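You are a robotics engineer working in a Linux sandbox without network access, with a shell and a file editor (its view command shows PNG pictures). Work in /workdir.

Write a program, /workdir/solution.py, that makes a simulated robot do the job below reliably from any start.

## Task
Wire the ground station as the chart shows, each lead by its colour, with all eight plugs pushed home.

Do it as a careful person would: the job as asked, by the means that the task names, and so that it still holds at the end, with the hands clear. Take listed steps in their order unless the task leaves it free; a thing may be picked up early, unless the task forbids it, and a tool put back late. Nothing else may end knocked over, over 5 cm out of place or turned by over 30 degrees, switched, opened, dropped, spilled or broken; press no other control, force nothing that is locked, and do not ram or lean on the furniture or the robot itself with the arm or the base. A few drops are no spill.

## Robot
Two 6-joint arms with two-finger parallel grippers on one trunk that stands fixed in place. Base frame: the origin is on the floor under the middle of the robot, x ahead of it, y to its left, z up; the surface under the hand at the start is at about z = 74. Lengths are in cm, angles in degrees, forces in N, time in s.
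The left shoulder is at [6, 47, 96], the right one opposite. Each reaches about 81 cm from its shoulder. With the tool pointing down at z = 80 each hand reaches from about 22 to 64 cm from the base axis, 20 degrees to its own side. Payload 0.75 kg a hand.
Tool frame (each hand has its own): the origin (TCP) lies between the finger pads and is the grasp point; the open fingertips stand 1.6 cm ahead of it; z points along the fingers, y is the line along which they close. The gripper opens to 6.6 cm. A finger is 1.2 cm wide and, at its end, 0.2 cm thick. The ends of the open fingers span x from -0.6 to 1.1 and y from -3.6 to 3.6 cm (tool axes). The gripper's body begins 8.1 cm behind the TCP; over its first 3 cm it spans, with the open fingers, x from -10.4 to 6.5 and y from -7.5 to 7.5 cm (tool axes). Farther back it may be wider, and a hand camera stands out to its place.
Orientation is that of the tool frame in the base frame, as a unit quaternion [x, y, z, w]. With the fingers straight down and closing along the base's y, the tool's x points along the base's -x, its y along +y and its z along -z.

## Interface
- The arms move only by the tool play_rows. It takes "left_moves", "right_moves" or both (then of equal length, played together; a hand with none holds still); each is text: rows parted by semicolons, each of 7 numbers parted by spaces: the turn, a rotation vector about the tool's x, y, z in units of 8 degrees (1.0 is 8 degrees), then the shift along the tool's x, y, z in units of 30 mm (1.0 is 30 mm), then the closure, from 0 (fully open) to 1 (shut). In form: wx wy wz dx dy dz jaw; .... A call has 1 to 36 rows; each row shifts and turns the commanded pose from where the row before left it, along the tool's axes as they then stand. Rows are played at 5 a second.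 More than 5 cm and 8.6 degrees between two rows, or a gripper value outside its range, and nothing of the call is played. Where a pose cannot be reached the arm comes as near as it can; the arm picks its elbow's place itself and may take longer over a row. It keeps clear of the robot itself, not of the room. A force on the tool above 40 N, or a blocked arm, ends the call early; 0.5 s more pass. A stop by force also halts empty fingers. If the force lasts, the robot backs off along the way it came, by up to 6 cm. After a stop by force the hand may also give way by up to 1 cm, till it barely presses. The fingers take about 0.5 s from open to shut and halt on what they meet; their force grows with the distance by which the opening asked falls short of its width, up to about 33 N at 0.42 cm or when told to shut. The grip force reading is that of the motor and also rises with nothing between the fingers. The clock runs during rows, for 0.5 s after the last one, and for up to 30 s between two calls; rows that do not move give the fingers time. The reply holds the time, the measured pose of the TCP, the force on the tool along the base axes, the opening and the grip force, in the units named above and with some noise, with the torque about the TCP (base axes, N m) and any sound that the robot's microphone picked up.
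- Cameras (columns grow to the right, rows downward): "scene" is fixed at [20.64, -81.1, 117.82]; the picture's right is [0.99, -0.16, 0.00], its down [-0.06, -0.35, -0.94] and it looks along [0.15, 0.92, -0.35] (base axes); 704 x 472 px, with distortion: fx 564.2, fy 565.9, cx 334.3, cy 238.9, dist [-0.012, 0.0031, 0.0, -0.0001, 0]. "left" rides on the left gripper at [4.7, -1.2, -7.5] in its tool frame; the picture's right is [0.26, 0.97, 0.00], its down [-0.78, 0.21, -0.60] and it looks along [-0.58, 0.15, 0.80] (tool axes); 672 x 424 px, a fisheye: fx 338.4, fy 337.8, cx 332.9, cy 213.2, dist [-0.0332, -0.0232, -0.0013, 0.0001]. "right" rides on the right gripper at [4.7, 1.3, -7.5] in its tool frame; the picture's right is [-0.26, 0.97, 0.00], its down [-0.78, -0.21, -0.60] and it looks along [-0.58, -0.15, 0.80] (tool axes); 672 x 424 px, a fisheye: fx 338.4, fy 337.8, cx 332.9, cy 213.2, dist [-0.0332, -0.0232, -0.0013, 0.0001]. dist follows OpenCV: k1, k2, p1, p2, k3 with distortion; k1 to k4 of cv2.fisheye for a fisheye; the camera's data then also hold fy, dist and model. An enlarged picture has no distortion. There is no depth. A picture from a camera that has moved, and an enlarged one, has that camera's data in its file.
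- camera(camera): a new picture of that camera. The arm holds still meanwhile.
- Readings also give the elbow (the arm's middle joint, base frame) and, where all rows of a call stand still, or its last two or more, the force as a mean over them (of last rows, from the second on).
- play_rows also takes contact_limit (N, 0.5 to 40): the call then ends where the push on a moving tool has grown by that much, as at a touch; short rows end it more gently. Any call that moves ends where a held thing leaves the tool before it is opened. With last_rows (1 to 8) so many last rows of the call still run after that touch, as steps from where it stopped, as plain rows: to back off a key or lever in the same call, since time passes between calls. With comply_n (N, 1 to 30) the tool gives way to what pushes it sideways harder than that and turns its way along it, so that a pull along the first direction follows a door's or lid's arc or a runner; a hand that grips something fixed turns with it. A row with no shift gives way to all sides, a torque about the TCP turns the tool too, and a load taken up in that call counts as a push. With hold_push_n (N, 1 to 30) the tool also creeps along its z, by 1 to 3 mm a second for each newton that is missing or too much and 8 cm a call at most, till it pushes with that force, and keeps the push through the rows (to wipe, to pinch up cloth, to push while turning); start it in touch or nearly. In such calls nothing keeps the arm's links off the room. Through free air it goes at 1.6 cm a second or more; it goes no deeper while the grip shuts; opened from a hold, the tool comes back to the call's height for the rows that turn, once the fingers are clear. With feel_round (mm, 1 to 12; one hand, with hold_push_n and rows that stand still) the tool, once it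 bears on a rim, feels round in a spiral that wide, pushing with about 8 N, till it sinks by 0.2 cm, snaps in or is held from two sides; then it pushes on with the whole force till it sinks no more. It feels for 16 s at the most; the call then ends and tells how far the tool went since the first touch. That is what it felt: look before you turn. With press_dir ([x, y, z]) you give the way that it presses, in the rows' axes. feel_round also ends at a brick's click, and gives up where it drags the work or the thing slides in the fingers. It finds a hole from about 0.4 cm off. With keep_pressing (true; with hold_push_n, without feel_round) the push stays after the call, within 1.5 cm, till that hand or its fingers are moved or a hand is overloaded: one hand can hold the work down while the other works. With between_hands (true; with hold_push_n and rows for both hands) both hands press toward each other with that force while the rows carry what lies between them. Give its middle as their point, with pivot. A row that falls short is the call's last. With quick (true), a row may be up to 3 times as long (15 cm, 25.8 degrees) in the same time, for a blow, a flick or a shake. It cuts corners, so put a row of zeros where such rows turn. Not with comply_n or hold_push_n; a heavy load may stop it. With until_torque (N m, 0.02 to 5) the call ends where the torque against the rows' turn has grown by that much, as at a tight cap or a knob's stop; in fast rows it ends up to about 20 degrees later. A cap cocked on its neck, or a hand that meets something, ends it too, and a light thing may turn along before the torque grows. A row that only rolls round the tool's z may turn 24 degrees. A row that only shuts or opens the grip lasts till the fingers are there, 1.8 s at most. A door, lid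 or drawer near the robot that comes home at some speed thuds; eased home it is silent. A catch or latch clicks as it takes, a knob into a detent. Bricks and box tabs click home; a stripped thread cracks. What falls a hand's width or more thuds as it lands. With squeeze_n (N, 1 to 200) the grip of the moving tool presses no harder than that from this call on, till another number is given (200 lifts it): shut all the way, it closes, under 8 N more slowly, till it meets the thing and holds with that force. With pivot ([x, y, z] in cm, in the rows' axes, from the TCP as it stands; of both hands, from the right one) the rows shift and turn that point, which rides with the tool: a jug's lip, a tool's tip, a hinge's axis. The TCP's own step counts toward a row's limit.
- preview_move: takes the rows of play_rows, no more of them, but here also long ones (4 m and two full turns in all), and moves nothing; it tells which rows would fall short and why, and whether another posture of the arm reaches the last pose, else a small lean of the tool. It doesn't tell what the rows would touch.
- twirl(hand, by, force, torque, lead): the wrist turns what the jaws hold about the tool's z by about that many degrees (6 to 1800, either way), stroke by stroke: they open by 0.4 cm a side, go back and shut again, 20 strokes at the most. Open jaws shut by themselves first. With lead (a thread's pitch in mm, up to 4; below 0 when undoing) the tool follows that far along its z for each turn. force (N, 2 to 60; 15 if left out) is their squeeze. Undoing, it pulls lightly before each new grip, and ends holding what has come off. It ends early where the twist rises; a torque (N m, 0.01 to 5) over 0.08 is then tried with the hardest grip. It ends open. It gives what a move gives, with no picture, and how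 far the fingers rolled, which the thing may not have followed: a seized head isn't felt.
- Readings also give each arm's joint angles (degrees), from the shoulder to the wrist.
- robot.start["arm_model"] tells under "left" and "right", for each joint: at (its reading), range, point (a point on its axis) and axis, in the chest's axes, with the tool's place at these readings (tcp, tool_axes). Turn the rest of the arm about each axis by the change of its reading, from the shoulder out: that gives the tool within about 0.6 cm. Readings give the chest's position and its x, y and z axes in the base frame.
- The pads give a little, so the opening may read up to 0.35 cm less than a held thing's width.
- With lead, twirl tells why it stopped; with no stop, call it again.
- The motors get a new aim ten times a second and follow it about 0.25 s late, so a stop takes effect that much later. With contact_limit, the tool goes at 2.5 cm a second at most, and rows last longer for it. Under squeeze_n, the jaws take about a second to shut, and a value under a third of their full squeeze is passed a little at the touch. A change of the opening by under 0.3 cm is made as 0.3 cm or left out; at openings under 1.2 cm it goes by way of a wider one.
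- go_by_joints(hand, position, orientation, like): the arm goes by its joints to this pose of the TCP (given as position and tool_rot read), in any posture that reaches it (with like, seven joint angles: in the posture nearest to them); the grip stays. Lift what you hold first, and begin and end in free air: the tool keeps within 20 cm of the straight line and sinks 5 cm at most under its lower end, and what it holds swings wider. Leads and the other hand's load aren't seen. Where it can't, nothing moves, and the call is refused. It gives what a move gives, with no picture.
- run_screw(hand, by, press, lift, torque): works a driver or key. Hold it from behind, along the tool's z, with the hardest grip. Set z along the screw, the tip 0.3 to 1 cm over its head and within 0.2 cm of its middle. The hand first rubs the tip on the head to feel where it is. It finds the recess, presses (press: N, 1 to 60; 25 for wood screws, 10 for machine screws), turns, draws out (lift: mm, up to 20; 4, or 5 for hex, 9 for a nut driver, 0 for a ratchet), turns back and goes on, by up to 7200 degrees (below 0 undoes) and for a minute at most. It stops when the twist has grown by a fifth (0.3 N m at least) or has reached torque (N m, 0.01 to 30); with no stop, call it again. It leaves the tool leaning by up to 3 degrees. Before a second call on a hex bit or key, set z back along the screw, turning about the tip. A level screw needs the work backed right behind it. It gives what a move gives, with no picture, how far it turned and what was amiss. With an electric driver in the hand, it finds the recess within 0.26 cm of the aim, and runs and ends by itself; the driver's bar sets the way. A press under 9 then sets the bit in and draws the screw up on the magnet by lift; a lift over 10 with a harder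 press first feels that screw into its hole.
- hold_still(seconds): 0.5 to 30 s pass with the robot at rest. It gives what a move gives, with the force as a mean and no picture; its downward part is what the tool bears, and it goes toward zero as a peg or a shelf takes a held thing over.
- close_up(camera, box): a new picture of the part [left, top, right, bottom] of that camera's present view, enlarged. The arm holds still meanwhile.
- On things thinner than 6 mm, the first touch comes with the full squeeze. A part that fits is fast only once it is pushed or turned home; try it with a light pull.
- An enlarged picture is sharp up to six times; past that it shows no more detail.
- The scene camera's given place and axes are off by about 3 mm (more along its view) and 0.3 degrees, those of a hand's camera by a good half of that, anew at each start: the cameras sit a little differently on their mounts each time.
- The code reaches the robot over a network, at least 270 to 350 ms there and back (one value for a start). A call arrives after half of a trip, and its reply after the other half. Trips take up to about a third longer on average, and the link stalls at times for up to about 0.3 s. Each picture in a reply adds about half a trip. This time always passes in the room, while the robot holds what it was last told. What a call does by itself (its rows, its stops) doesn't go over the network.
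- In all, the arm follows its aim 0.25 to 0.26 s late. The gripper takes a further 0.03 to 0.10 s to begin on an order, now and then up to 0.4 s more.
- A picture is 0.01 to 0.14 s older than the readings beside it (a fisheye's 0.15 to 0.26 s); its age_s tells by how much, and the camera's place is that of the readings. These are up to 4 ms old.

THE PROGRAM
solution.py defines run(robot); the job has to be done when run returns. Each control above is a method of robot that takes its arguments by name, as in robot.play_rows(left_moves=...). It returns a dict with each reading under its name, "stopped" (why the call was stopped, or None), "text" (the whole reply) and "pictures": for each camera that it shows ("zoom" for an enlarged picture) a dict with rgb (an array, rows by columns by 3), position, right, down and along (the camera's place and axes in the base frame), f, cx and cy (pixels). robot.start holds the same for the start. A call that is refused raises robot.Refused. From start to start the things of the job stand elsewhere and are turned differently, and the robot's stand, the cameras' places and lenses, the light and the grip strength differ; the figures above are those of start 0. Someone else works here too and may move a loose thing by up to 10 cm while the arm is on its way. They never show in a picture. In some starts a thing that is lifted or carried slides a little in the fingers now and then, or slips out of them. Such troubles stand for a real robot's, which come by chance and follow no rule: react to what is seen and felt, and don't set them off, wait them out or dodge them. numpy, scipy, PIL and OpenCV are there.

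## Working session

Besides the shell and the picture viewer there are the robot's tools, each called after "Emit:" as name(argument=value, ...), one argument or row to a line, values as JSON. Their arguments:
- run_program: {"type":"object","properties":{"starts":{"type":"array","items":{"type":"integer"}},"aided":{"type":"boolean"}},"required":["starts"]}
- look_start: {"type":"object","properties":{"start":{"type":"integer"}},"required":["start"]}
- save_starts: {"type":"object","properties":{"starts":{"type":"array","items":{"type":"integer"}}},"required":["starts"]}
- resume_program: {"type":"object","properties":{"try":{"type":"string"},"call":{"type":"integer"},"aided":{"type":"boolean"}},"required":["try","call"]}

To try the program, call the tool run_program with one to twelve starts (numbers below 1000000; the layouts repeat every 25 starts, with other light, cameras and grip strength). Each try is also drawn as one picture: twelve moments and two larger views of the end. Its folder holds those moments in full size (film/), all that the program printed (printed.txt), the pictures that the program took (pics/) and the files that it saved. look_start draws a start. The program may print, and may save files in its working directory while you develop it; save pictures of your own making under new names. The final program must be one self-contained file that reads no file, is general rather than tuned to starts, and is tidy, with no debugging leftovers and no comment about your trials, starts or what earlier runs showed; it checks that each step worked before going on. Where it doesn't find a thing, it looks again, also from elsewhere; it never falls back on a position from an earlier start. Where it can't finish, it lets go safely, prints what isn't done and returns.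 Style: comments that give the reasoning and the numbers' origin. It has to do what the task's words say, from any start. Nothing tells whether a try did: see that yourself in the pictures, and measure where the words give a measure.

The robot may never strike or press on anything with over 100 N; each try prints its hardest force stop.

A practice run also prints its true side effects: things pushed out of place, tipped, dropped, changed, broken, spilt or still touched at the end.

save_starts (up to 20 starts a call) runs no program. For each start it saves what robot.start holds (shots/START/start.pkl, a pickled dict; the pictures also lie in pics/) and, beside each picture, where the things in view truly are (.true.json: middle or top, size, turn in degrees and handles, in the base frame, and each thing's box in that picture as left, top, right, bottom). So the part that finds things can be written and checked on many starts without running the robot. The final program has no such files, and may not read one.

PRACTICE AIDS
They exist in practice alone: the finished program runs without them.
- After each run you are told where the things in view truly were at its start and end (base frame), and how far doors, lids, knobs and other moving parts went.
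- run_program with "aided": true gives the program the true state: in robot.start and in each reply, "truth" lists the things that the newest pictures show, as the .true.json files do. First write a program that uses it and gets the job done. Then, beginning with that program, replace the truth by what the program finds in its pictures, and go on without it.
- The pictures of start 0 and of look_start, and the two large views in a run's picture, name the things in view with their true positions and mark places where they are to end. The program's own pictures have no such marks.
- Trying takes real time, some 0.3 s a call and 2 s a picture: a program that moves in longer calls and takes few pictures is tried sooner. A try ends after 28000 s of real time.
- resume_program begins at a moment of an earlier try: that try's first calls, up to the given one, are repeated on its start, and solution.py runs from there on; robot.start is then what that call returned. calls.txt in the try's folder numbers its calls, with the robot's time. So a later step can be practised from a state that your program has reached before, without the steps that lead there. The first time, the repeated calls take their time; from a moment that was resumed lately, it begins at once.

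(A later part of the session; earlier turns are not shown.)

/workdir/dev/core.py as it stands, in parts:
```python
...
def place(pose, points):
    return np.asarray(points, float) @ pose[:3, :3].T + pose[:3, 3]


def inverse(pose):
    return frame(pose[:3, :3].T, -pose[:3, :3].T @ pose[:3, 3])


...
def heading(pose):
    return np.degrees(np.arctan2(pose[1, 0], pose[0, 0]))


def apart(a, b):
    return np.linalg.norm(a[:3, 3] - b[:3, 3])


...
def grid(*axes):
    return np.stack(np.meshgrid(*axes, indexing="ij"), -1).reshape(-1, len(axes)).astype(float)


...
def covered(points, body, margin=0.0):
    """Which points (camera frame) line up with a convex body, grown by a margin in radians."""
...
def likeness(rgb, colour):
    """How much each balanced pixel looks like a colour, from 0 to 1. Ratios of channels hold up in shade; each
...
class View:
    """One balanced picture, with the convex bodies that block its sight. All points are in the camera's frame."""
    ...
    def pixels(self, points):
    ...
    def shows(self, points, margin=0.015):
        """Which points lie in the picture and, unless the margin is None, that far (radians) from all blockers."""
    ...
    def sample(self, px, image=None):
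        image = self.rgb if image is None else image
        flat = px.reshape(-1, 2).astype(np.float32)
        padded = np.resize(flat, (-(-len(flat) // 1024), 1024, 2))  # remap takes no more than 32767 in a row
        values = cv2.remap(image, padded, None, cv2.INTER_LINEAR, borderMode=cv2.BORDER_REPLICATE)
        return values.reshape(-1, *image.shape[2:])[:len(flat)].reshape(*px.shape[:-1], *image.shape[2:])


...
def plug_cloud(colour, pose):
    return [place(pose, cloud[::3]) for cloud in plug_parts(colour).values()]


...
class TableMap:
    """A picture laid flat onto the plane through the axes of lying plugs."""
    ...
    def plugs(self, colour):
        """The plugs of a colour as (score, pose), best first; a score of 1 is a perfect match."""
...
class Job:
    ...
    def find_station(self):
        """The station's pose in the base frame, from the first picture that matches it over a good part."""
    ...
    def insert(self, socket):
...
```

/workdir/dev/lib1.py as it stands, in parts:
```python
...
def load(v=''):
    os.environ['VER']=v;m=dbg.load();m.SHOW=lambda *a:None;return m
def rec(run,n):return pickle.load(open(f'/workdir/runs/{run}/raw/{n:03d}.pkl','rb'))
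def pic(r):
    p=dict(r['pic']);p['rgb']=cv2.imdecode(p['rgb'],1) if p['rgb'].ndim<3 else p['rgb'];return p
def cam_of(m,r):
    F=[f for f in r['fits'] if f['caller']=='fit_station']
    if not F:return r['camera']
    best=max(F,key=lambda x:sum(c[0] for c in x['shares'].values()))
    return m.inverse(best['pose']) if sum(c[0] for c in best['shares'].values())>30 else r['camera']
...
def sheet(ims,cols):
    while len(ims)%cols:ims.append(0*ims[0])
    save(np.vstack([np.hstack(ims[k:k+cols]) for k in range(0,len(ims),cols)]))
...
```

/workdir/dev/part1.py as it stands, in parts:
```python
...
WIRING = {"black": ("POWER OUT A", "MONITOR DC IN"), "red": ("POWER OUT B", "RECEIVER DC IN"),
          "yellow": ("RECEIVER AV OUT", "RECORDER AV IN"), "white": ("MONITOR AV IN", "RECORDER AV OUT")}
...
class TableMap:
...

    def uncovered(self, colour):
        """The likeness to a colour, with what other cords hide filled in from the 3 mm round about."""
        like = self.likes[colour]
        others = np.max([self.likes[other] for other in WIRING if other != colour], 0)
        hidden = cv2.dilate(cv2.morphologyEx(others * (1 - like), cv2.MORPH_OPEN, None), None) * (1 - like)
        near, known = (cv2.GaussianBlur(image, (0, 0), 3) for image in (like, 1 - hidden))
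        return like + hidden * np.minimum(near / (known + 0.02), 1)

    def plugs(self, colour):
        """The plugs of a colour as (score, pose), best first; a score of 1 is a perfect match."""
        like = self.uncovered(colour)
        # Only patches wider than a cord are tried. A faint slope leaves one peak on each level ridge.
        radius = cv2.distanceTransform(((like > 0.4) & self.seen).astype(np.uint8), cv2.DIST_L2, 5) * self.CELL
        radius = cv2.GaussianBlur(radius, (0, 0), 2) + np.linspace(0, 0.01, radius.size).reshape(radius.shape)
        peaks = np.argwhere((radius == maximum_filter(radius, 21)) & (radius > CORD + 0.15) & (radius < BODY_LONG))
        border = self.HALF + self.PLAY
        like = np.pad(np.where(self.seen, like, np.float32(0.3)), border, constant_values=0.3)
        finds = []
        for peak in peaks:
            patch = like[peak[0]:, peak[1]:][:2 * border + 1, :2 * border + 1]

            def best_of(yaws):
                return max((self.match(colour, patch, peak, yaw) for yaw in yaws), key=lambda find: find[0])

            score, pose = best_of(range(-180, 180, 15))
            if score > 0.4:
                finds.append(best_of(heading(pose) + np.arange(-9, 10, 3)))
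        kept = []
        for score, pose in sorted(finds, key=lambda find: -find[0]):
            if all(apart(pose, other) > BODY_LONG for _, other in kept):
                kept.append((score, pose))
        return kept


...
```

```bash
cd /workdir; cat dev/lib1.py; cat /tmp/t1.py; cat dev/mock.py; cat dev/dbg.py; cat dev/story.sh dev/L.sh; ls runs | tail -60 | tr '\n' ' '; ls runs/027_start200 | head; ls runs/027_start200/raw | head -3; ls runs/027_start200/raw | wc -l
```

```text
"""helpers for offline tests on logged views and saved starts"""
import sys,pickle,os,glob,json;sys.path.insert(0,'/workdir/dev')
import dbg,numpy as np,cv2
def load(v=''):
    os.environ['VER']=v;m=dbg.load();m.SHOW=lambda *a:None;return m
def rec(run,n):return pickle.load(open(f'/workdir/runs/{run}/raw/{n:03d}.pkl','rb'))
def pic(r):
    p=dict(r['pic']);p['rgb']=cv2.imdecode(p['rgb'],1) if p['rgb'].ndim<3 else p['rgb'];return p
def cam_of(m,r):
    F=[f for f in r['fits'] if f['caller']=='fit_station']
    if not F:return r['camera']
    best=max(F,key=lambda x:sum(c[0] for c in x['shares'].values()))
    return m.inverse(best['pose']) if sum(c[0] for c in best['shares'].values())>30 else r['camera']
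def save(im):
    if os.path.exists('/workdir/pics/a.png'):os.remove('/workdir/pics/a.png')
    cv2.imwrite('/workdir/pics/a.png',im)
def sheet(ims,cols):
    while len(ims)%cols:ims.append(0*ims[0])
    save(np.vstack([np.hstack(ims[k:k+cols]) for k in range(0,len(ims),cols)]))
def fmt(m,P,k=4):return ' '.join(f'({p[0,3]:.0f},{p[1,3]:.0f},{m.heading(p):.0f}:{s:.2f})' for s,p in P[:k])
import sys;sys.path.insert(0,'/workdir/dev')
from lib1 import *
A,m=load('_v10'),load();ims=[]
for run,n,c,xy in(('027_start224',3,'red',(-9,6)),('027_start224',5,'yellow',(-6,-6)),('027_start224',823,'yellow',(-6,-11)),('027_start216',277,'yellow',(-7,3)),('027_start216',279,'yellow',(-7,3)),('027_start216',275,'yellow',(-7,3)),('027_start221',270,'yellow',(-11,13)),('027_start221',259,'yellow',(-11,13)),('027_start207',218,'black',(-9,2)),('027_start216',27,'red',(-12,2))):
    r=rec(run,n);p=pic(r);cam=cam_of(m,r);ta,t=(k.TableMap(k.View(p,r['blockers']),cam) for k in(A,m))
    print(n,c,fmt(m,ta.plugs(c)),'=>',fmt(m,t.plugs(c)))
    i,j=((np.array(xy)-t.LOW)/0.1).astype(int);sl=np.s_[max(0,i-70):i+50,j-60:j+60]
    a=np.clip(t.rgb[...,::-1],0,255)*np.where(t.seen,1,0.6)[...,None];b=np.repeat(255*t.uncovered(c)[...,None],3,2);b[~t.seen]=(90,0,0)
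    im=np.vstack([a[sl][::-1,::-1],b[sl][::-1,::-1]]).astype(np.uint8);im=cv2.resize(im,(180,360));cv2.putText(im,str(n),(4,18),0,0.6,(255,255,255),2);ims.append(im)
sheet(ims,10)
"""kinematic mock with stale pictures and random troubles: catches plain errors"""
import sys,os,pickle,json,random;sys.path.insert(0,'/workdir/dev')
import dbg,numpy as np,cv2
from scipy.spatial.transform import Rotation
n=int(sys.argv[1]);trouble=float(sys.argv[2]);random.seed(n)
os.makedirs(f'/tmp/mock{n}',exist_ok=True);os.chdir(f'/tmp/mock{n}')
class R:
    class Refused(Exception):pass
    def __init__(s):
        s.start=pickle.load(open(f'/workdir/shots/{n}/start.pkl','rb'));s.now={k:v for k,v in s.start.items() if k not in('pictures','arm_model')};s.job=None;s.push=0
    def reply(s,**k):return {**s.now,'stopped':None,'text':'','pictures':{},**k}
    def play_rows(s,**k):
        (name,text),=k.items();h=name.split('_')[0];m=s.m
        P=m.frame(Rotation.from_quat(s.now[h+'_tool_rot']).as_matrix(),s.now[h+'_position'])
        s.before=P;P=getattr(s,h,P)
        for row in text.split(';'):
            r=np.array(row.split(),float);assert np.linalg.norm(r[:3])*8<8.6 and np.linalg.norm(r[3:6])*3<5 and 0<=r[6]<=1,r
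            P=P@m.frame(m.rotation(r[:3]*8),r[3:6]*3)
        arm=[a for a in s.job.arms if a.side==h][0];setattr(s,h,P)
        j=arm.solve(arm.base@P,arm.joints);P=m.inverse(arm.base)@m.twisted(arm.base@P,-arm.forward(j)[1][:,:3]@arm.lag)
        s.now.update({h+'_tool_rot':Rotation.from_matrix(P[:3,:3]).as_quat(),h+'_position':P[:3,3],h+'_joint angles':list(j),h+'_width':max(1.28,6.6*(1-r[6]))})
        caller=[f.name for f in __import__('traceback').extract_stack()]
        if 'push' in caller and 'strain' in caller:
            Q=m.inverse(arm.base)@m.shifted(arm.base@s.before,x=0.3);s.now.update({h+'_tool_rot':Rotation.from_matrix(Q[:3,:3]).as_quat(),h+'_position':Q[:3,3]})
            if random.random()<0.3:return s.reply(heard='snap')
        if random.random()<trouble/10:setattr(s,h,P);return s.reply(stopped='mock stop',heard='pop')
        return s.reply()
    def camera(s,camera):return s.reply(pictures={camera:s.start['pictures'][camera]})
    def close_up(s,camera,box):return s.reply(pictures={'zoom':s.start['pictures'][camera]})
    def go_by_joints(s,**k):raise s.Refused('mock')
r=R()
def entry(m,spy):
    r.m=m;init=m.Job.__init__;sp=m.Job.spot_plugs;fp=m.fit_plug;co=m.Job.carry_out;ca=m.Job.cord_across;world=[]
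    def init2(job,robot):
        init(job,robot);r.job=job
        T=[t for t in json.load(open(f'/workdir/shots/{n}/pics/000_scene.true.json'))['things'] if 'plug' in t['name']]
        for t,c in zip(T,['red']*2+['black']*2+['yellow']*2+['white']*2):
            P=job.arms[0].base@m.frame(m.turned('z',t['yaw']+90),t['centre']);world.append(m.Plug(c,m.lying(*P[:2,3],m.heading(P)),1))
    def sp2(job):
        sp(job);job.bench.loose=[]
        for c in m.WIRING:job.bench.loose+=[p._replace() for p in world if p.colour==c][:len(job.bench.free_sockets(c))]
        if trouble and len(job.bench.seated)>=3 and not job.bench.hoists:job.bench.loose=job.bench.loose[1:]
    def fp2(view,colour,prior,doubt,*a,**k):
        f,_=fp(view,colour,prior,doubt);return f._replace(pose=prior,step=np.eye(6)[0]*(-0.6 if random.random()<trouble else 0)),0.9
    def co2(job,step):
        co(job,step)
        if not step.source:
            p=min([p for p in world if p.colour==step.plug.colour],key=lambda p:m.apart(p.pose,step.plug.pose));world[:]=[q for q in world if q is not p]+[p]
        else:p=[p for p in world if p.colour==step.plug.colour][-1]
        if step.spot is not None:world[:]=[p._replace(pose=step.spot)]+[q for q in world if q is not p]
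    def ca2(job,*a):
        ca(job,*a);return random.choice(list(job.bench.seated)) if job.bench.seated and random.random()<trouble else None
    m.Job.__init__,m.Job.spot_plugs,m.fit_plug,m.Job.carry_out,m.Job.cord_across=init2,sp2,fp2,co2,ca2
    m.Arm.learn=lambda a,f:setattr(a,'oriented',True);si=m.Job.sight
    m.Job.sight=lambda j,s:(si(j,s),setattr(j.arm,'oriented',True),random.random()>2*trouble)[2]
    m.run(spy)
dbg.run(r,entry,keep=True)
os.system('grep -E "=====|FAILED|END|HOIST" log.txt | cut -c1-100|tail -%s; grep -A40 Traceback log.txt | tail -12'%(sys.argv[3] if sys.argv[3:] else 3))
"""Development wrapper: logs views and fits of core."""
import sys,os,pickle,builtins,traceback
import numpy as np,cv2
np.set_printoptions(precision=2,suppress=True,linewidth=250)
def load():
    src=''.join(open('/workdir/dev/'+f+os.environ.get('VER','')+'.py').read() for f in('part1','part2'))
    open('/workdir/dev/core.py','w').write(src) if os.access('/workdir/dev/core.py',os.W_OK) else None
    import types
    m=types.ModuleType('core');m.CALLS=[0];m.note=lambda *a:None
    import linecache;linecache.cache['core']=(len(src),None,src.splitlines(True),'core')
    exec(compile(src,'core','exec'),m.__dict__);return m
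def overlay(v,lasts):
    im=np.clip(v.rgb[...,::-1],0,255).astype(np.uint8).copy()
    for f,m,c,px,*_ in lasts:
        for b,g in zip(px,m):cv2.circle(im,tuple((b*16).astype(int)),16,(0,255,0) if g else (255,0,255),-1,cv2.LINE_AA,4)
    return np.ascontiguousarray(im[::-1,::-1])
def slim(r):
    r=dict(r)
    if r.get('pictures'):
        r['pictures']={k:{**p,'rgb':cv2.imencode('.png',p['rgb'],[cv2.IMWRITE_PNG_COMPRESSION,1])[1]} for k,p in r['pictures'].items()}
    return r
def fat(r):
    for p in (r.get('pictures') or {}).values():p['rgb']=cv2.imdecode(p['rgb'],1)
    return r
class Spy:
    def __init__(s,robot,m,replay):
        s.r=robot;s.m=m;s.Refused=robot.Refused;s.t=0;s.pic=None;s.truth=None;s.upto=0;s.tape=open('tape.pkl','wb')
        if replay:
            s.old=open('/workdir/runs/'+replay[0]+'/tape.pkl','rb');s.upto=replay[1];s.start=fat(pickle.load(s.old))
        else:s.start=robot.start
        pickle.dump(slim(s.start),s.tape);m.LIVE=lambda:m.CALLS[0]>=s.upto
    def __getattr__(s,n):
        def g(**k):
            if s.m.CALLS[0]<s.upto:
                r=fat(pickle.load(s.old));assert r['call'][0]==n,(r['call'],n)
            else:r=getattr(s.r,n)(**k)
            pickle.dump({**slim(r),'call':(n,k)},s.tape);s.tape.flush()
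            s.m.CALLS[0]+=1;s.t=r.get('t',s.t)
            if r.get('pictures'):s.pic=list(r['pictures'].values())[0];s.truth=r.get('truth')
            extra=[l for l in r.get('text','').splitlines() if not l.startswith(('left','right','chest','t:','stops so far'))] if n in('play_rows','go_by_joints') else []
            if extra:s.m.note('TEXT',' | '.join(extra)[:300])
            return r
        return g
def run(robot,entry=None,keep=True,replay=None):
    m=load();log=[];spy=Spy(robot,m,replay);out=open('log.txt','w');os.makedirs('ov',exist_ok=True);os.makedirs('raw',exist_ok=True)
    def note(*a):
        if m.LIVE():print(f'[{m.CALLS[0]}]',*a,file=out,flush=True)
    m.note=note
    look=m.Arm.look;fo=m.fit_outline
    def look2(arm,*a,**k):
        v=look(arm,*a,**k);v.n=m.CALLS[0];v.lasts=[]
        cv2.imwrite(f'ov/{v.n:03d}.jpg',overlay(v,[]))
        if keep:
            p=dict(spy.pic);p['rgb']=cv2.imencode('.jpg',p['rgb'],[1,97,cv2.IMWRITE_JPEG_SAMPLING_FACTOR,cv2.IMWRITE_JPEG_SAMPLING_FACTOR_444])[1]
            v.rec=dict(pic=p,blockers=list(v.blockers),camera=arm.camera,pose=arm.pose,read=arm.read,base=arm.base,side=arm.side,joints=arm.joints,mount=arm.mount,opening=arm.opening,truth=spy.truth,fits=[])
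            pickle.dump(v.rec,open(f'raw/{v.n:03d}.pkl','wb'))
        return v
    lasts={}
    def show(view,last):
        if isinstance(last,m.Fit):last=lasts[id(last)]
        if hasattr(view,'n'):
            view.lasts.append(last);cv2.imwrite(f'ov/{view.n:03d}.jpg',overlay(view,view.lasts))
    m.SHOW=show
    def fo2(view,prior,outline,spread,reaches,*a,**k):
        fo2.last=(np.zeros((0,2)),[],[],[],[],np.zeros(6))
        r=fo(view,prior,outline,spread,reaches,*a,**k)
        caller=sys._getframe(1).f_code.co_name
        lasts[id(r)]=fo2.last
        if caller in('fit_station','find_socket') and hasattr(view,'rec'):
            view.rec['fits'].append(dict(prior=prior,pose=r.pose,shares=r.shares,doubt=spread,step=r.step,reaches=reaches,caller=caller));pickle.dump(view.rec,open(f'raw/{view.n:03d}.pkl','wb'))
        return r
    fs=m.fit_station
    def fs2(view,*a):
        r=fs(view,*a);show(view,r);return r
    m.fit_station=fs2
    fp=m.fit_plug
    def fp2(view,colour,prior,doubt,*a,**k):
        both=fp(view,colour,prior,doubt,*a,**k);r=both[0]
        if hasattr(view,'rec'):
            view.rec['fits'].append(dict(prior=prior,pose=r.pose,shares=r.shares,doubt=doubt,step=r.step,colour=colour,caller='plug '+sys._getframe(1).f_code.co_name));pickle.dump(view.rec,open(f'raw/{view.n:03d}.pkl','wb'))
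        return both
    m.fit_plug=fp2
    m.Arm.look=look2;m.fit_outline=fo2
    try:(entry or (lambda m,r:m.run(r)))(m,spy)
    except Exception:
        note(traceback.format_exc());print('CRASH')
#!/bin/bash
grep -E "=====|FAILED|SNAG|HOIST|RETRY|END|UNWIND|Error|heard: (pop|thud)|stopped" /workdir/runs/$1/log.txt | sed -E 's/===== //; s/  +/ /g; s/FAILED the /F:/; s/RECEIVER/RX/; s/RECORDER/REC/; s/MONITOR/MON/; s/POWER OUT/P/; s/right /R/; s/left /L/; s/TEXT //; s/heard: //; s/stopped in row.*(force|blocked).*/STOP \1/; s/plug is not where it was seen/moved/; s/plug had to be drawn clear first/drag/; s/(0\.[0-9][0-9])[0-9]*/\1/g; s/([0-9]\.[0-9][0-9])[0-9]+/\1/g' | cut -c1-60 | tr '\n' ';'; echo
#!/bin/bash
awk -F'[][]' -v a=$2 -v b=$3 '$2>=a && $2<=b' /workdir/runs/$1/log.txt | grep -vE "${5:-orient}"| sed -E 's/np.float64//; s/  +/ /g'| cut -c1-${4:-150}
018_start33 018_start34 018_start35 018_start37 018_start38 018_start40 018_start7 019_start30 020_start25 020_start26 020_start36 020_start39 020_start41 020_start42 020_start43 020_start44 020_start45 020_start46 020_start47 020_start48 021_start1 022_start49 022_start50 022_start51 022_start57 022_start58 022_start59 022_start61 022_start63 022_start64 022_start70 022_start71 022_start72 023_start28 024_start102 024_start104 024_start105 024_start106 024_start110 024_start112 024_start115 024_start116 024_start117 024_start118 024_start119 024_start123 025_start116 026_start116 027_start200 027_start202 027_start207 027_start208 027_start209 027_start211 027_start213 027_start214 027_start216 027_start220 027_start221 027_start224 calls.txt
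film
film.png
log.txt
ov
pics
printed.txt
raw
solution.py
tape.pkl
003.pkl
006.pkl
008.pkl
178
```

```bash
cd /workdir; cat > dev/t_cmp.py <<'E'
"""old against new plug finds over logged views"""
import sys;sys.path.insert(0,'/workdir/dev')
from lib1 import *
import re
A,m=load('_v10'),load();k=int(sys.argv[1]);out=[]
runs=sorted(os.path.basename(p) for p in glob.glob('/workdir/runs/02[47]_*'))[k::2]
for run in runs:
    ns=[int(x) for x in re.findall(r'\[(\d+)\] loose',open(f'/workdir/runs/{run}/log.txt').read())]
    for n in ns[:45]:
        try:r=rec(run,n)
        except Exception:continue
        p=pic(r);cam=cam_of(m,r);ta,t=(q.TableMap(q.View(p,r['blockers']),cam) for q in(A,m))
        for c in m.WIRING:out.append((run,n,c,ta.plugs(c),t.plugs(c)))
pickle.dump(out,open(f'/tmp/cmp{k}.pkl','wb'));print(len(out)//4)
E
time (OMP_NUM_THREADS=1 python dev/t_cmp.py 0 & OMP_NUM_THREADS=1 python dev/t_cmp.py 1; wait)
```

```text
276
323
real	8m43.901s
user	14m14.296s
sys	0m48.644s
```

```bash
cd /workdir; cat > /tmp/c2.py <<'E'
import sys;sys.path.insert(0,'/workdir/dev')
from lib1 import *
m=load();O=sum((pickle.load(open(f'/tmp/cmp{k}.pkl','rb')) for k in(0,1)),[])
up,down,turn=[],[],[];D={c:[] for c in m.WIRING}
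for run,n,c,a,b in O:
    for s,p in b:
        o=[(q,P) for q,P in a if m.apart(P,p)<1.5];so=max([q for q,_ in o],default=0)
        if s>0.45 and so<0.45 or s>0.68 and so<0.68:up.append((run,n,c,so,s,p))
        if o and so>0.68:
            D[c].append(s-so);P=max(o,key=lambda x:x[0])[1]
            if abs(m.heading(m.inverse(P)@p))>12 or m.apart(P,p)>0.4:turn.append((run,n,c,so,s,p,P))
    for s,p in a:
        sn=max([q for q,P in b if m.apart(P,p)<1.5],default=0)
        if s>0.45 and sn<0.45 or s>0.68 and sn<0.68:down.append((run,n,c,s,sn,p))
for c in D:print(c,len(D[c]),np.percentile(D[c],[1,10,50,90,99]).round(3))
from collections import Counter
for name,L in(('up',up),('down',down),('turn',turn)):
    print(name,len(L),Counter((x[2],max(x[3],x[4])>0.68) for x in L))
pickle.dump((up,down,turn),open('/tmp/ud.pkl','wb'))
E
python /tmp/c2.py
cat > /tmp/c3.py <<'E'
import sys;sys.path.insert(0,'/workdir/dev')
from lib1 import *
m=load();up,down,turn=pickle.load(open('/tmp/ud.pkl','rb'));L=eval(sys.argv[1]);ims=[]
for x in L[:60]:
    run,n,c,so,s,p=x[:6];r=rec(run,n);t=m.TableMap(m.View(pic(r),r['blockers']),cam_of(m,r))
    a=np.pad(np.clip(t.rgb[...,::-1],0,255)*np.where(t.seen,1,0.6)[...,None],((50,50),(50,50),(0,0)));i,j=((p[:2,3]-t.LOW)/0.1).astype(int)+50
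    im=cv2.resize(a[i-45:i+45,j-45:j+45][::-1,::-1].astype(np.uint8),(135,135))
    for P,col in zip(x[5:],((255,0,255),(255,255,0))):
        q=m.place(P,[[-1.3,0,0],[2.3,0,0]])[:,:2]-p[:2,3];q=(67-q[:,::-1]*15).astype(int);cv2.arrowedLine(im,tuple(q[0]),tuple(q[1]),col,1)
    cv2.putText(im,f'{run[9:]}/{n} {c[0]}',(2,11),0,0.42,(255,255,255),1);cv2.putText(im,f'{so:.2f}>{s:.2f}',(2,131),0,0.42,(0,255,255),1);ims.append(im)
sheet(ims,10)
E
python /tmp/c3.py "[x for x in up if x[4]>0.6]"
```

```text
black 497 [-0.14 -0.04  0.    0.    0.05]
red 392 [-0.08 -0.03 -0.    0.    0.06]
yellow 353 [-0.06 -0.   -0.    0.02  0.15]
white 345 [-0.12 -0.02 -0.    0.    0.01]
up 295 Counter({('black', False): 164, ('red', False): 34, ('yellow', True): 29, ('white', False): 22, ('yellow', False): 20, ('red', True): 20, ('black', True): 4, ('white', True): 2})
down 127 Counter({('white', False): 97, ('black', False): 15, ('white', True): 5, ('black', True): 4, ('red', True): 3, ('yellow', True): 3})
turn 6 Counter({('black', True): 3, ('red', True): 2, ('white', True): 1})
```

View /workdir/pics/a.png

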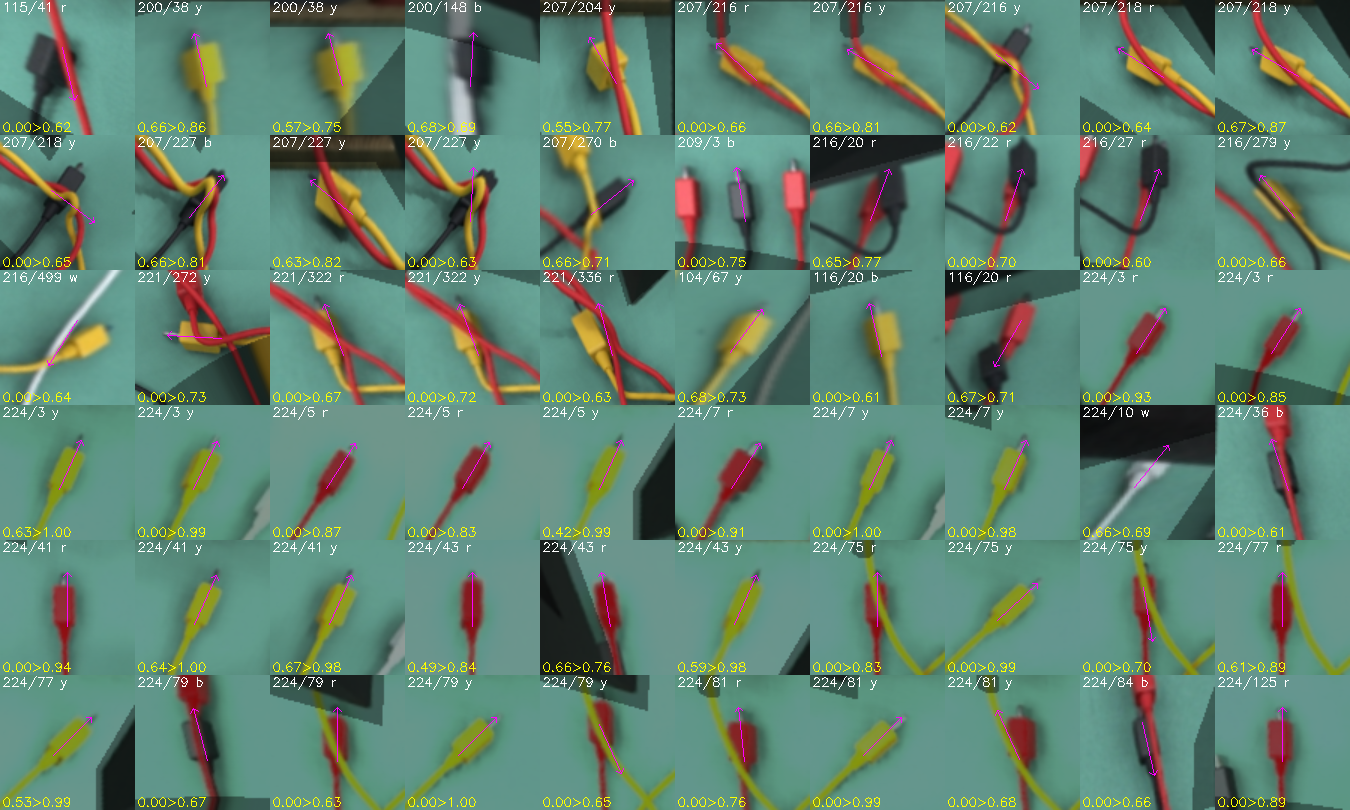

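```bash
cd /workdir; python - <<'E'
s=open('dev/part1.py').read()
a=s.index('    def uncovered(self, colour):');b=s.index('    def plugs(self, colour):')
s=s[:a]+'''    def uncovered(self, colour):
        """The likeness to a colour, with gaps of up to 9 mm bridged where another lead's cord lies across."""
        like = self.likes[colour]
        others = np.max([self.likes[other] for other in WIRING if other != colour], 0)
        hidden = cv2.dilate(cv2.morphologyEx(others * (1 - like), cv2.MORPH_OPEN, None), None, iterations=2)
        bridged = cv2.morphologyEx(like, cv2.MORPH_CLOSE, cv2.getStructuringElement(cv2.MORPH_ELLIPSE, (11, 11)))
        return like + hidden * (bridged - like)

'''+s[b:]
open('dev/part1.py','w').write(s)
E
cat > /tmp/c4.py <<'E'
import sys;sys.path.insert(0,'/workdir/dev')
from lib1 import *
m=load();up,down,turn=pickle.load(open('/tmp/ud.pkl','rb'));L=[x for x in up if x[4]>0.6];ims=[];out=[]
for x in L:
    run,n,c,so,s,p=x[:6]
    if run.endswith('224') and so>0 or run.endswith('224') and s>0.84:continue
    r=rec(run,n);t=m.TableMap(m.View(pic(r),r['blockers']),cam_of(m,r))
    F=[(q,P) for q,P in t.plugs(c) if m.apart(P,p)<1.5];q,P=max(F,key=lambda f:f[0],default=(0,p));out.append((run,n,c,so,q,P))
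pickle.dump((out,[],[]),open('/tmp/ud2.pkl','wb'))
E
python /tmp/c4.py; sed 's/ud.pkl/ud2.pkl/' /tmp/c3.py > /tmp/c5.py; python /tmp/c5.py up; python /tmp/t1.py >/tmp/t1.txt; cat /tmp/t1.txt; python /tmp/c5.py up
```

```text
3 red  => (-8,9,-33:0.93) (-12,3,-33:0.85)
5 yellow (-6,-6,-27:0.42) => (-5,-6,-24:0.99)
823 yellow  => (-7,-11,3:0.94)
277 yellow (-6,4,36:0.53) => (-6,4,36:0.53)
279 yellow  => 
275 yellow  => 
270 yellow (-12,13,90:0.48) => (-12,13,90:0.57)
259 yellow  => 
218 black (-9,2,-33:0.75) => (-9,2,-36:0.72) (-11,2,-138:0.46)
27 red (-11,7,-21:0.95) => (-11,7,-21:0.96)
```

View /workdir/pics/a.png

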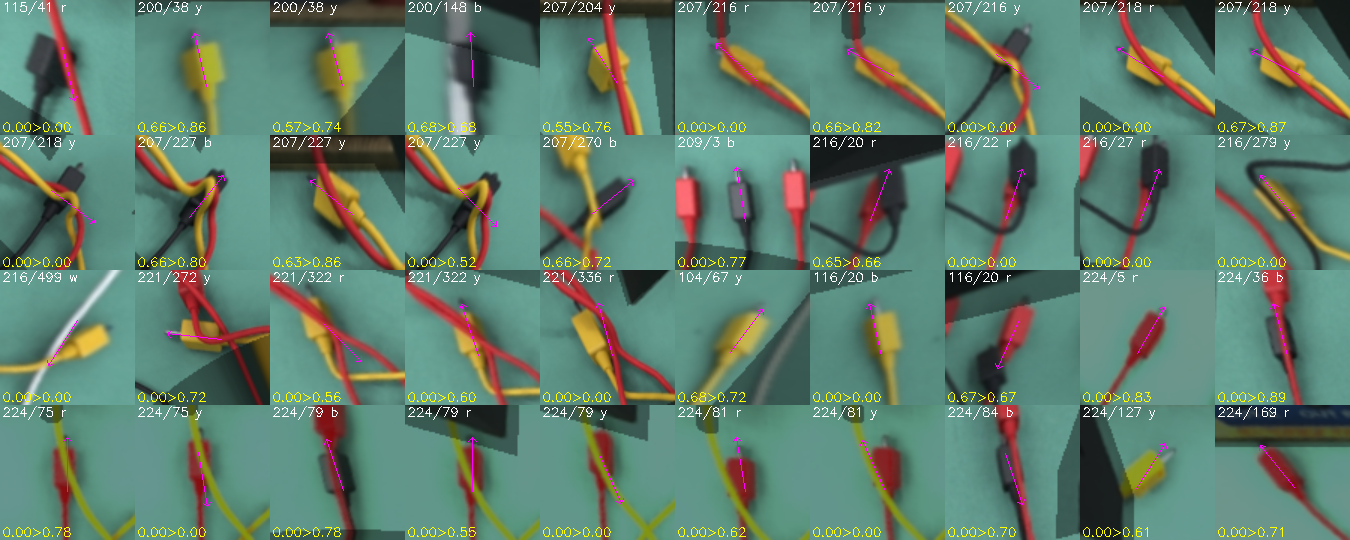

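```bash
cd /workdir; cat > dev/t_st4.py <<'E'
import sys;sys.path.insert(0,'/workdir/dev')
from lib1 import *
m=load();k=int(sys.argv[1]);S=sorted(int(x) for x in os.listdir('/workdir/shots') if x.isdigit())[k::2];out=[]
for n in S:
    st=pickle.load(open(f'/workdir/shots/{n}/start.pkl','rb'))
    class R:
        start=st;calls=0
        def camera(s,camera):s.calls+=1;return {'pictures':st['pictures']}
    j=m.Job.__new__(m.Job);j.robot=R();L=[];m.note=lambda *a:L.append(a)
    try:P=j.find_station();out.append((n,P[0,3],P[1,3],m.heading(P),j.robot.calls,L[-1][3],L[-1][4]))
    except m.Failed:out.append((n,0,0,0,9,(0,0),(0,0)))
pickle.dump(out,open(f'/tmp/st{k}.pkl','wb'))
E
time (OMP_NUM_THREADS=1 python dev/t_st4.py 0 & OMP_NUM_THREADS=1 python dev/t_st4.py 1; wait)
python - <<'E'
import pickle,numpy as np
O=sum((pickle.load(open(f'/tmp/st{k}.pkl','rb')) for k in(0,1)),[])
print(len(O),[o[0] for o in O if o[4]])
for l in range(25):
    A=np.array([o[1:4] for o in O if o[0]%25==l]);print(l,len(A),np.median(A,0).round(1),np.abs(A-np.median(A,0)).max(0).round(1),end=' | ')
print(sorted((round(o[5][1],2),round(o[6][1],2),o[0]) for o in O)[:8])
E
```

```text
125 []
0 5 [50.1 -5.5 -0. ] [0.3 0.8 0.5] | 1 5 [45.4 -0.   0.2] [0.7 1.  0.3] | 2 5 [50.7 -5.6 -0.1] [0.9 0.5 0.1] | 3 5 [50.5 -5.8 -0.3] [0.5 1.2 0.4] | 4 5 [50.1 -5.5  0. ] [0.1 0.5 0.5] | 5 5 [50.3 -5.5  0.1] [1.3 0.4 0.5] | 6 5 [55.4 -0.3  0.1] [0.3 0.9 0.6] | 7 5 [ 55.4 -15.7  -0.2] [0.2 0.7 0.2] | 8 5 [45.3 -5.4 -0.2] [1.  1.3 0.3] | 9 5 [ 49.9 -15.4   0. ] [0.6 1.1 0.3] | 10 5 [50.3 -5.3 -0.1] [0.7 0.9 0.3] | 11 5 [50.8 -5.1 -0.2] [1.  0.3 0.5] | 12 5 [50.5 -5.  -0. ] [0.5 0.7 0.4] | 13 5 [ 50.3 -10.5   0. ] [0.6 0.4 0.6] | 14 5 [ 50.  -10.4   0. ] [0.8 0.7 0.2] | 15 5 [50.3 -5.1 -0.1] [0.7 0.8 0.2] | 16 5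 [50.3 -5.6 -0.1] [0.9 0.6 0.2] | 17 5 [50.3 -5.5 -0.1] [1.1 0.8 0.1] | 18 5 [ 55.3 -15.    0. ] [1.  0.5 0.4] | 19 5 [ 50.4 -10.6  -0.1] [0.7 0.7 0.3] | 20 5 [50.5 -5.4 -0.1] [0.5 0.6 0.1] | 21 5 [50.3 -5.4 -0.2] [0.3 0.7 0.6] | 22 6 [ 50.5 -15.3  -0.1] [0.3 0.6 0.3] | 23 4 [50.  -5.5 -0.1] [0.2 0.5 0.2] | 24 5 [50.3 -5.7 -0.2] [0.4 1.  0.4] | [(np.float64(0.46), np.float64(0.6), 362), (np.float64(0.53), np.float64(0.94), 345), (np.float64(0.66), np.float64(0.69), 19), (np.float64(0.66), np.float64(0.69), 47), (np.float64(0.67), np.float64(0.69), 347), (np.float64(0.7), np.float64(0.67), 344), (np.float64(0.71), np.float64(0.55), 355), (np.float64(0.71), np.float64(0.94), 1)]
real	0m31.910s
user	1m0.449s
sys	0m1.116s
```

```bash
cd /workdir; dev/story.sh 027_start200; ls runs/027_start200/ov | tr '\n' ' ' | sed 's/.jpg//g' | cut -c1-420; cat dev/pick.py; python dev/pick.py 027_start200 186,188,205,206,394,396 440 3
```

```text
[3] black [-4.9 22.1] L25 P A;[38] red [-10.5 8.2] L25 P B;[70] red [-7.2 2. ] L25 RX DC IN;[101] yellow [ -3.7 -12.8] R25 [-17. -6.];[116] yellow [-6.1 -6.2] R25 RX AV OUT;[150] white [-12.7 -17.2] R25 MON AV IN;[184] yellow [-7.2 5. ] R25 REC AV IN;[204] F:plug does not go in;[212] yellow [-8.2 3.8] R15 REC AV IN;[244] STOP force;[253] yellow REC AV IN R15 RECORDER AV IN;[289] white [-12.9 -23.5] R25 REC AV OUT;[321] black [-4.9 29.5] L25 [-17. 4.5];[336] black [-15.3 6.7] L25 [-19. 4.5];[350] black [-17.8 6.9] L35 MON DC IN;[362] F:socket is not where it should be;[370] black [-17.6 6.9] L25 [-19. 3.];[384] black [-16.3 6.1] L35 MON DC IN;[410] STOP blocked;[411] RETRY;[430] STOP blocked;[431] RETRY;[450] STOP blocked;[451] RETRY;[472] STOP blocked;[473] RETRY;[496] STOP blocked;[497] RETRY;[501] F:plug does not go in;[509] black [-16.1 6.3]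 R0 [-19. 3.];[523] thud;[524] black [-14. 6.6] L35 MON DC IN;[553] STOP blocked;[554] RETRY;[575] STOP blocked;[576] RETRY;[598] STOP blocked;[599] RETRY;[620] STOP blocked;[621] RETRY;[643] STOP blocked;[644] RETRY;[648] F:plug does not go in;[656] black [-13.8 6.8] L25 [-19. 4.5];[670] black [-15.4 7.4] L25 [-19. 4.5];[684] black [-17.2 7.3] L35 MON DC IN;[710] STOP blocked;[711] RETRY;[731] STOP force;[732] RETRY;[753] STOP blocked;[754] RETRY;[775] STOP blocked;[776] RETRY;[797] STOP blocked;[798] RETRY;[802] F:plug does not go in;[810] black [-17.1 7.4] L25 [-19. 3.];[824] black [-16. 5.5] L35 MON DC IN;[850] STOP force;[851] RETRY;[871] STOP blocked;[872] RETRY;[893] STOP force;[894] RETRY;[916] STOP blocked;[917] RETRY;[939] STOP blocked;[940] RETRY;[944] F:plug does not go in;[952] black [-15.8 5.4] R0 [-19. 3.];[966] thud;[967] black [-12.2 6.1] L25 [-17. 4.5];[982] black [-14.4 7.8] L25 [-17. 4.5];[996] black [-15. 7.4] L35 MON DC IN;[1018] RETRY;[1035] STOP blocked;[1036] RETRY;[1057] STOP blocked;[1058] RETRY;[1079] snap | STOP force;[1111] END 8;
003 006 008 010 015 016 018 035 036 038 040 042 047 048 050 067 068 070 072 074 079 080 082 100 1000 1005 1006 1008 101 1021 104 1042 106 1064 1084 1085 1088 1089 1092 1093 1095 1096 1098 1099 1102 1103 1105 1106 1108 1109 116 118 120 125 126 128 145 146 148 150 152 154 159 160 162 181 182 184 186 188 193 194 196 198 200 202 204 212 214 216 221 222 224 249 250 252 253 255 257 266 267 269 288 289 291 293 298 299 301 3
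import sys,glob,os,cv2,numpy as np
d=glob.glob('/workdir/runs/'+sys.argv[1])[0];ns=[int(a) for a in sys.argv[2].split(',')];w=int(sys.argv[3]) if sys.argv[3:] else 500;cols=int(sys.argv[4]) if sys.argv[4:] else 3
have=sorted(int(os.path.basename(f)[:-4]) for f in glob.glob(d+'/ov/*.jpg'))
ims=[]
for n in ns:
    n=max([h for h in have if h<=n]);i=cv2.imread(f'{d}/ov/{n:03d}.jpg');h=int(w*0.66);s=min(w/i.shape[1],h/i.shape[0]);i=cv2.resize(i,None,fx=s,fy=s,interpolation=cv2.INTER_AREA)
    o=np.zeros((h,w,3),np.uint8);o[:i.shape[0],:i.shape[1]]=i[:h,:w];cv2.putText(o,str(n),(4,18),0,0.6,(255,255,255),2);ims.append(o)
while len(ims)%cols:ims.append(0*ims[0])
if os.path.exists('/workdir/pics/a.png'):os.remove('/workdir/pics/a.png')
cv2.imwrite('/workdir/pics/a.png',np.vstack([np.hstack(ims[k:k+cols]) for k in range(0,len(ims),cols)]))
```

View /workdir/pics/a.png

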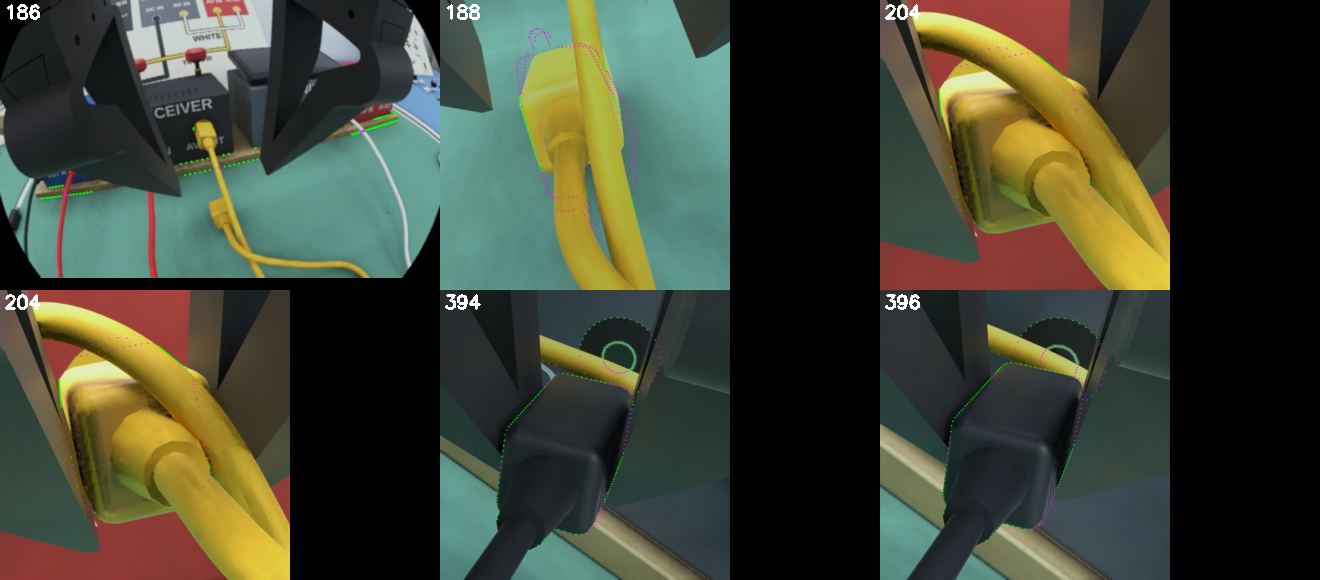

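```bash
cd /workdir; dev/L.sh 027_start200 100 186 230 'orient|push|creep|plug \[|mouth|down|width|lean|TEXT'; cat > /tmp/own.py <<'E'
import sys;sys.path.insert(0,'/workdir/dev')
from lib1 import *
import re
m=load();k=int(sys.argv[1]);out=[]
for run in sorted(os.path.basename(p) for p in glob.glob('/workdir/runs/02[0247]_*'))[k::2]:
    for n in [int(x) for x in re.findall(r'\[(\d+)\] lean',open(f'/workdir/runs/{run}/log.txt').read())]:
        try:r=rec(run,n)
        except Exception:continue
        F=[f for f in r['fits'] if f['caller'].startswith('plug')]
        if not F:continue
        f=F[0];c=f['colour'];v=m.View(pic(r),r['blockers'],np.ones(3));P=f['pose'] if sum(x[0] for x in f['shares'].values())>0.35*sum(x[1] for x in f['shares'].values()) else f['prior']
        z=m.place(P,m.grid(np.arange(1.4,3,0.1),np.arange(-1,1,0.1),[0]));z=z[m.place(r['camera'],z)[:,0]<-1.2];z=z[v.shows(z)]
        if not len(z):continue
        rgb=v.sample(v.pixels(z));off=~np.any([m.covered(z,q,0.012) for q in m.plug_cloud(c,P)],0)
        out.append((0.01*((m.likeness(rgb,c)>0.5)*(c!='white' or rgb[:,1]>150))[off].sum(),run,n,c))
pickle.dump(out,open(f'/tmp/own{k}.pkl','wb'))
E
python /tmp/own.py 0 & python /tmp/own.py 1; wait; python - <<'E'
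import pickle,sys;sys.path.insert(0,'/workdir/dev')
from lib1 import *
O=sorted(sum((pickle.load(open(f'/tmp/own{k}.pkl','rb')) for k in(0,1)),[]),reverse=True);print(len(O));ims=[]
for a,run,n,c in O[:24]:
    im=cv2.resize(cv2.imread(f'/workdir/runs/{run}/ov/{n:03d}.jpg'),(160,160),interpolation=cv2.INTER_AREA);cv2.putText(im,f'{run[9:]}/{n} {c[0]} {a:.2f}',(2,12),0,0.45,(255,255,255),1);ims.append(im)
sheet(ims,8)
E
```

```text
[101] gap RECEIVER DC IN 0.03 0.97
[101] order 35.3 yellow -13 ('RECORDER AV IN', (0.0)) [0. 0. 0. 0. 0.] [0. 1. 0. 0. 0.]
[101] relay 23.8
[101] ===== yellow [ -3.7 -12.8] right 25 [-17. -6.]
[104] loose white(-14,-24,-21:0.69) white(-11,-17,-27:0.69) yellow(-4,-13,15:1.09) yellow(-5,-6,15:1.17) black(-5,30,0:0.69)
[116] loose white(-14,-24,-21:0.69) white(-13,-18,-24:1.00) yellow(-6,-6,15:0.85) yellow(-14,-4,24:0.86) black(-5,30,0:0.69)
[116] order 19.5 yellow -6 ('RECEIVER AV OUT', (1.3)) [0. 0. 0. 0. 0.] [0. 0. 0. 0. 0.]
[116] ===== yellow [-6.1 -6.2] right 25 RECEIVER AV OUT
[118] loose white(-14,-24,-21:0.69) white(-13,-18,-24:0.69) yellow(-6,-6,15:1.18) yellow(-14,-4,24:0.69) black(-5,30,0:0.69)
[146] gap RECEIVER AV OUT -0.02 0.98
[148] loose white(-14,-24,-21:1.19) white(-13,-17,-30:1.20) black(-5,29,3:0.87)
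[150] loose white(-13,-24,-21:1.20) white(-13,-17,-30:1.20) yellow(-7,5,0:0.94) black(-5,30,3:1.09)
[150] order 34.9 white -17 ('MONITOR AV IN', (0.0)) [0. 0. 1. 0.] [0. 0. 1. 0.]
[150] ===== white [-12.7 -17.2] right 25 MONITOR AV IN
[152] loose white(-14,-23,-15:0.71) white(-13,-17,-30:1.20) yellow(-7,5,0:0.69) black(-5,30,3:0.69)
[182] gap MONITOR AV IN 0.01 0.98
[184] loose white(-13,-23,-39:1.00) yellow(-7,5,0:1.13) black(-5,30,3:1.07)
[184] order 33.8 yellow 5 ('RECORDER AV IN', (0.0)) [0. 1. 0.] [0. 0. 0.]
[184] ===== yellow [-7.2 5. ] right 25 RECORDER AV IN
[186] loose white(-13,-23,-39:0.69) yellow(-7,5,9:1.03) black(-5,30,3:0.69)
176
```

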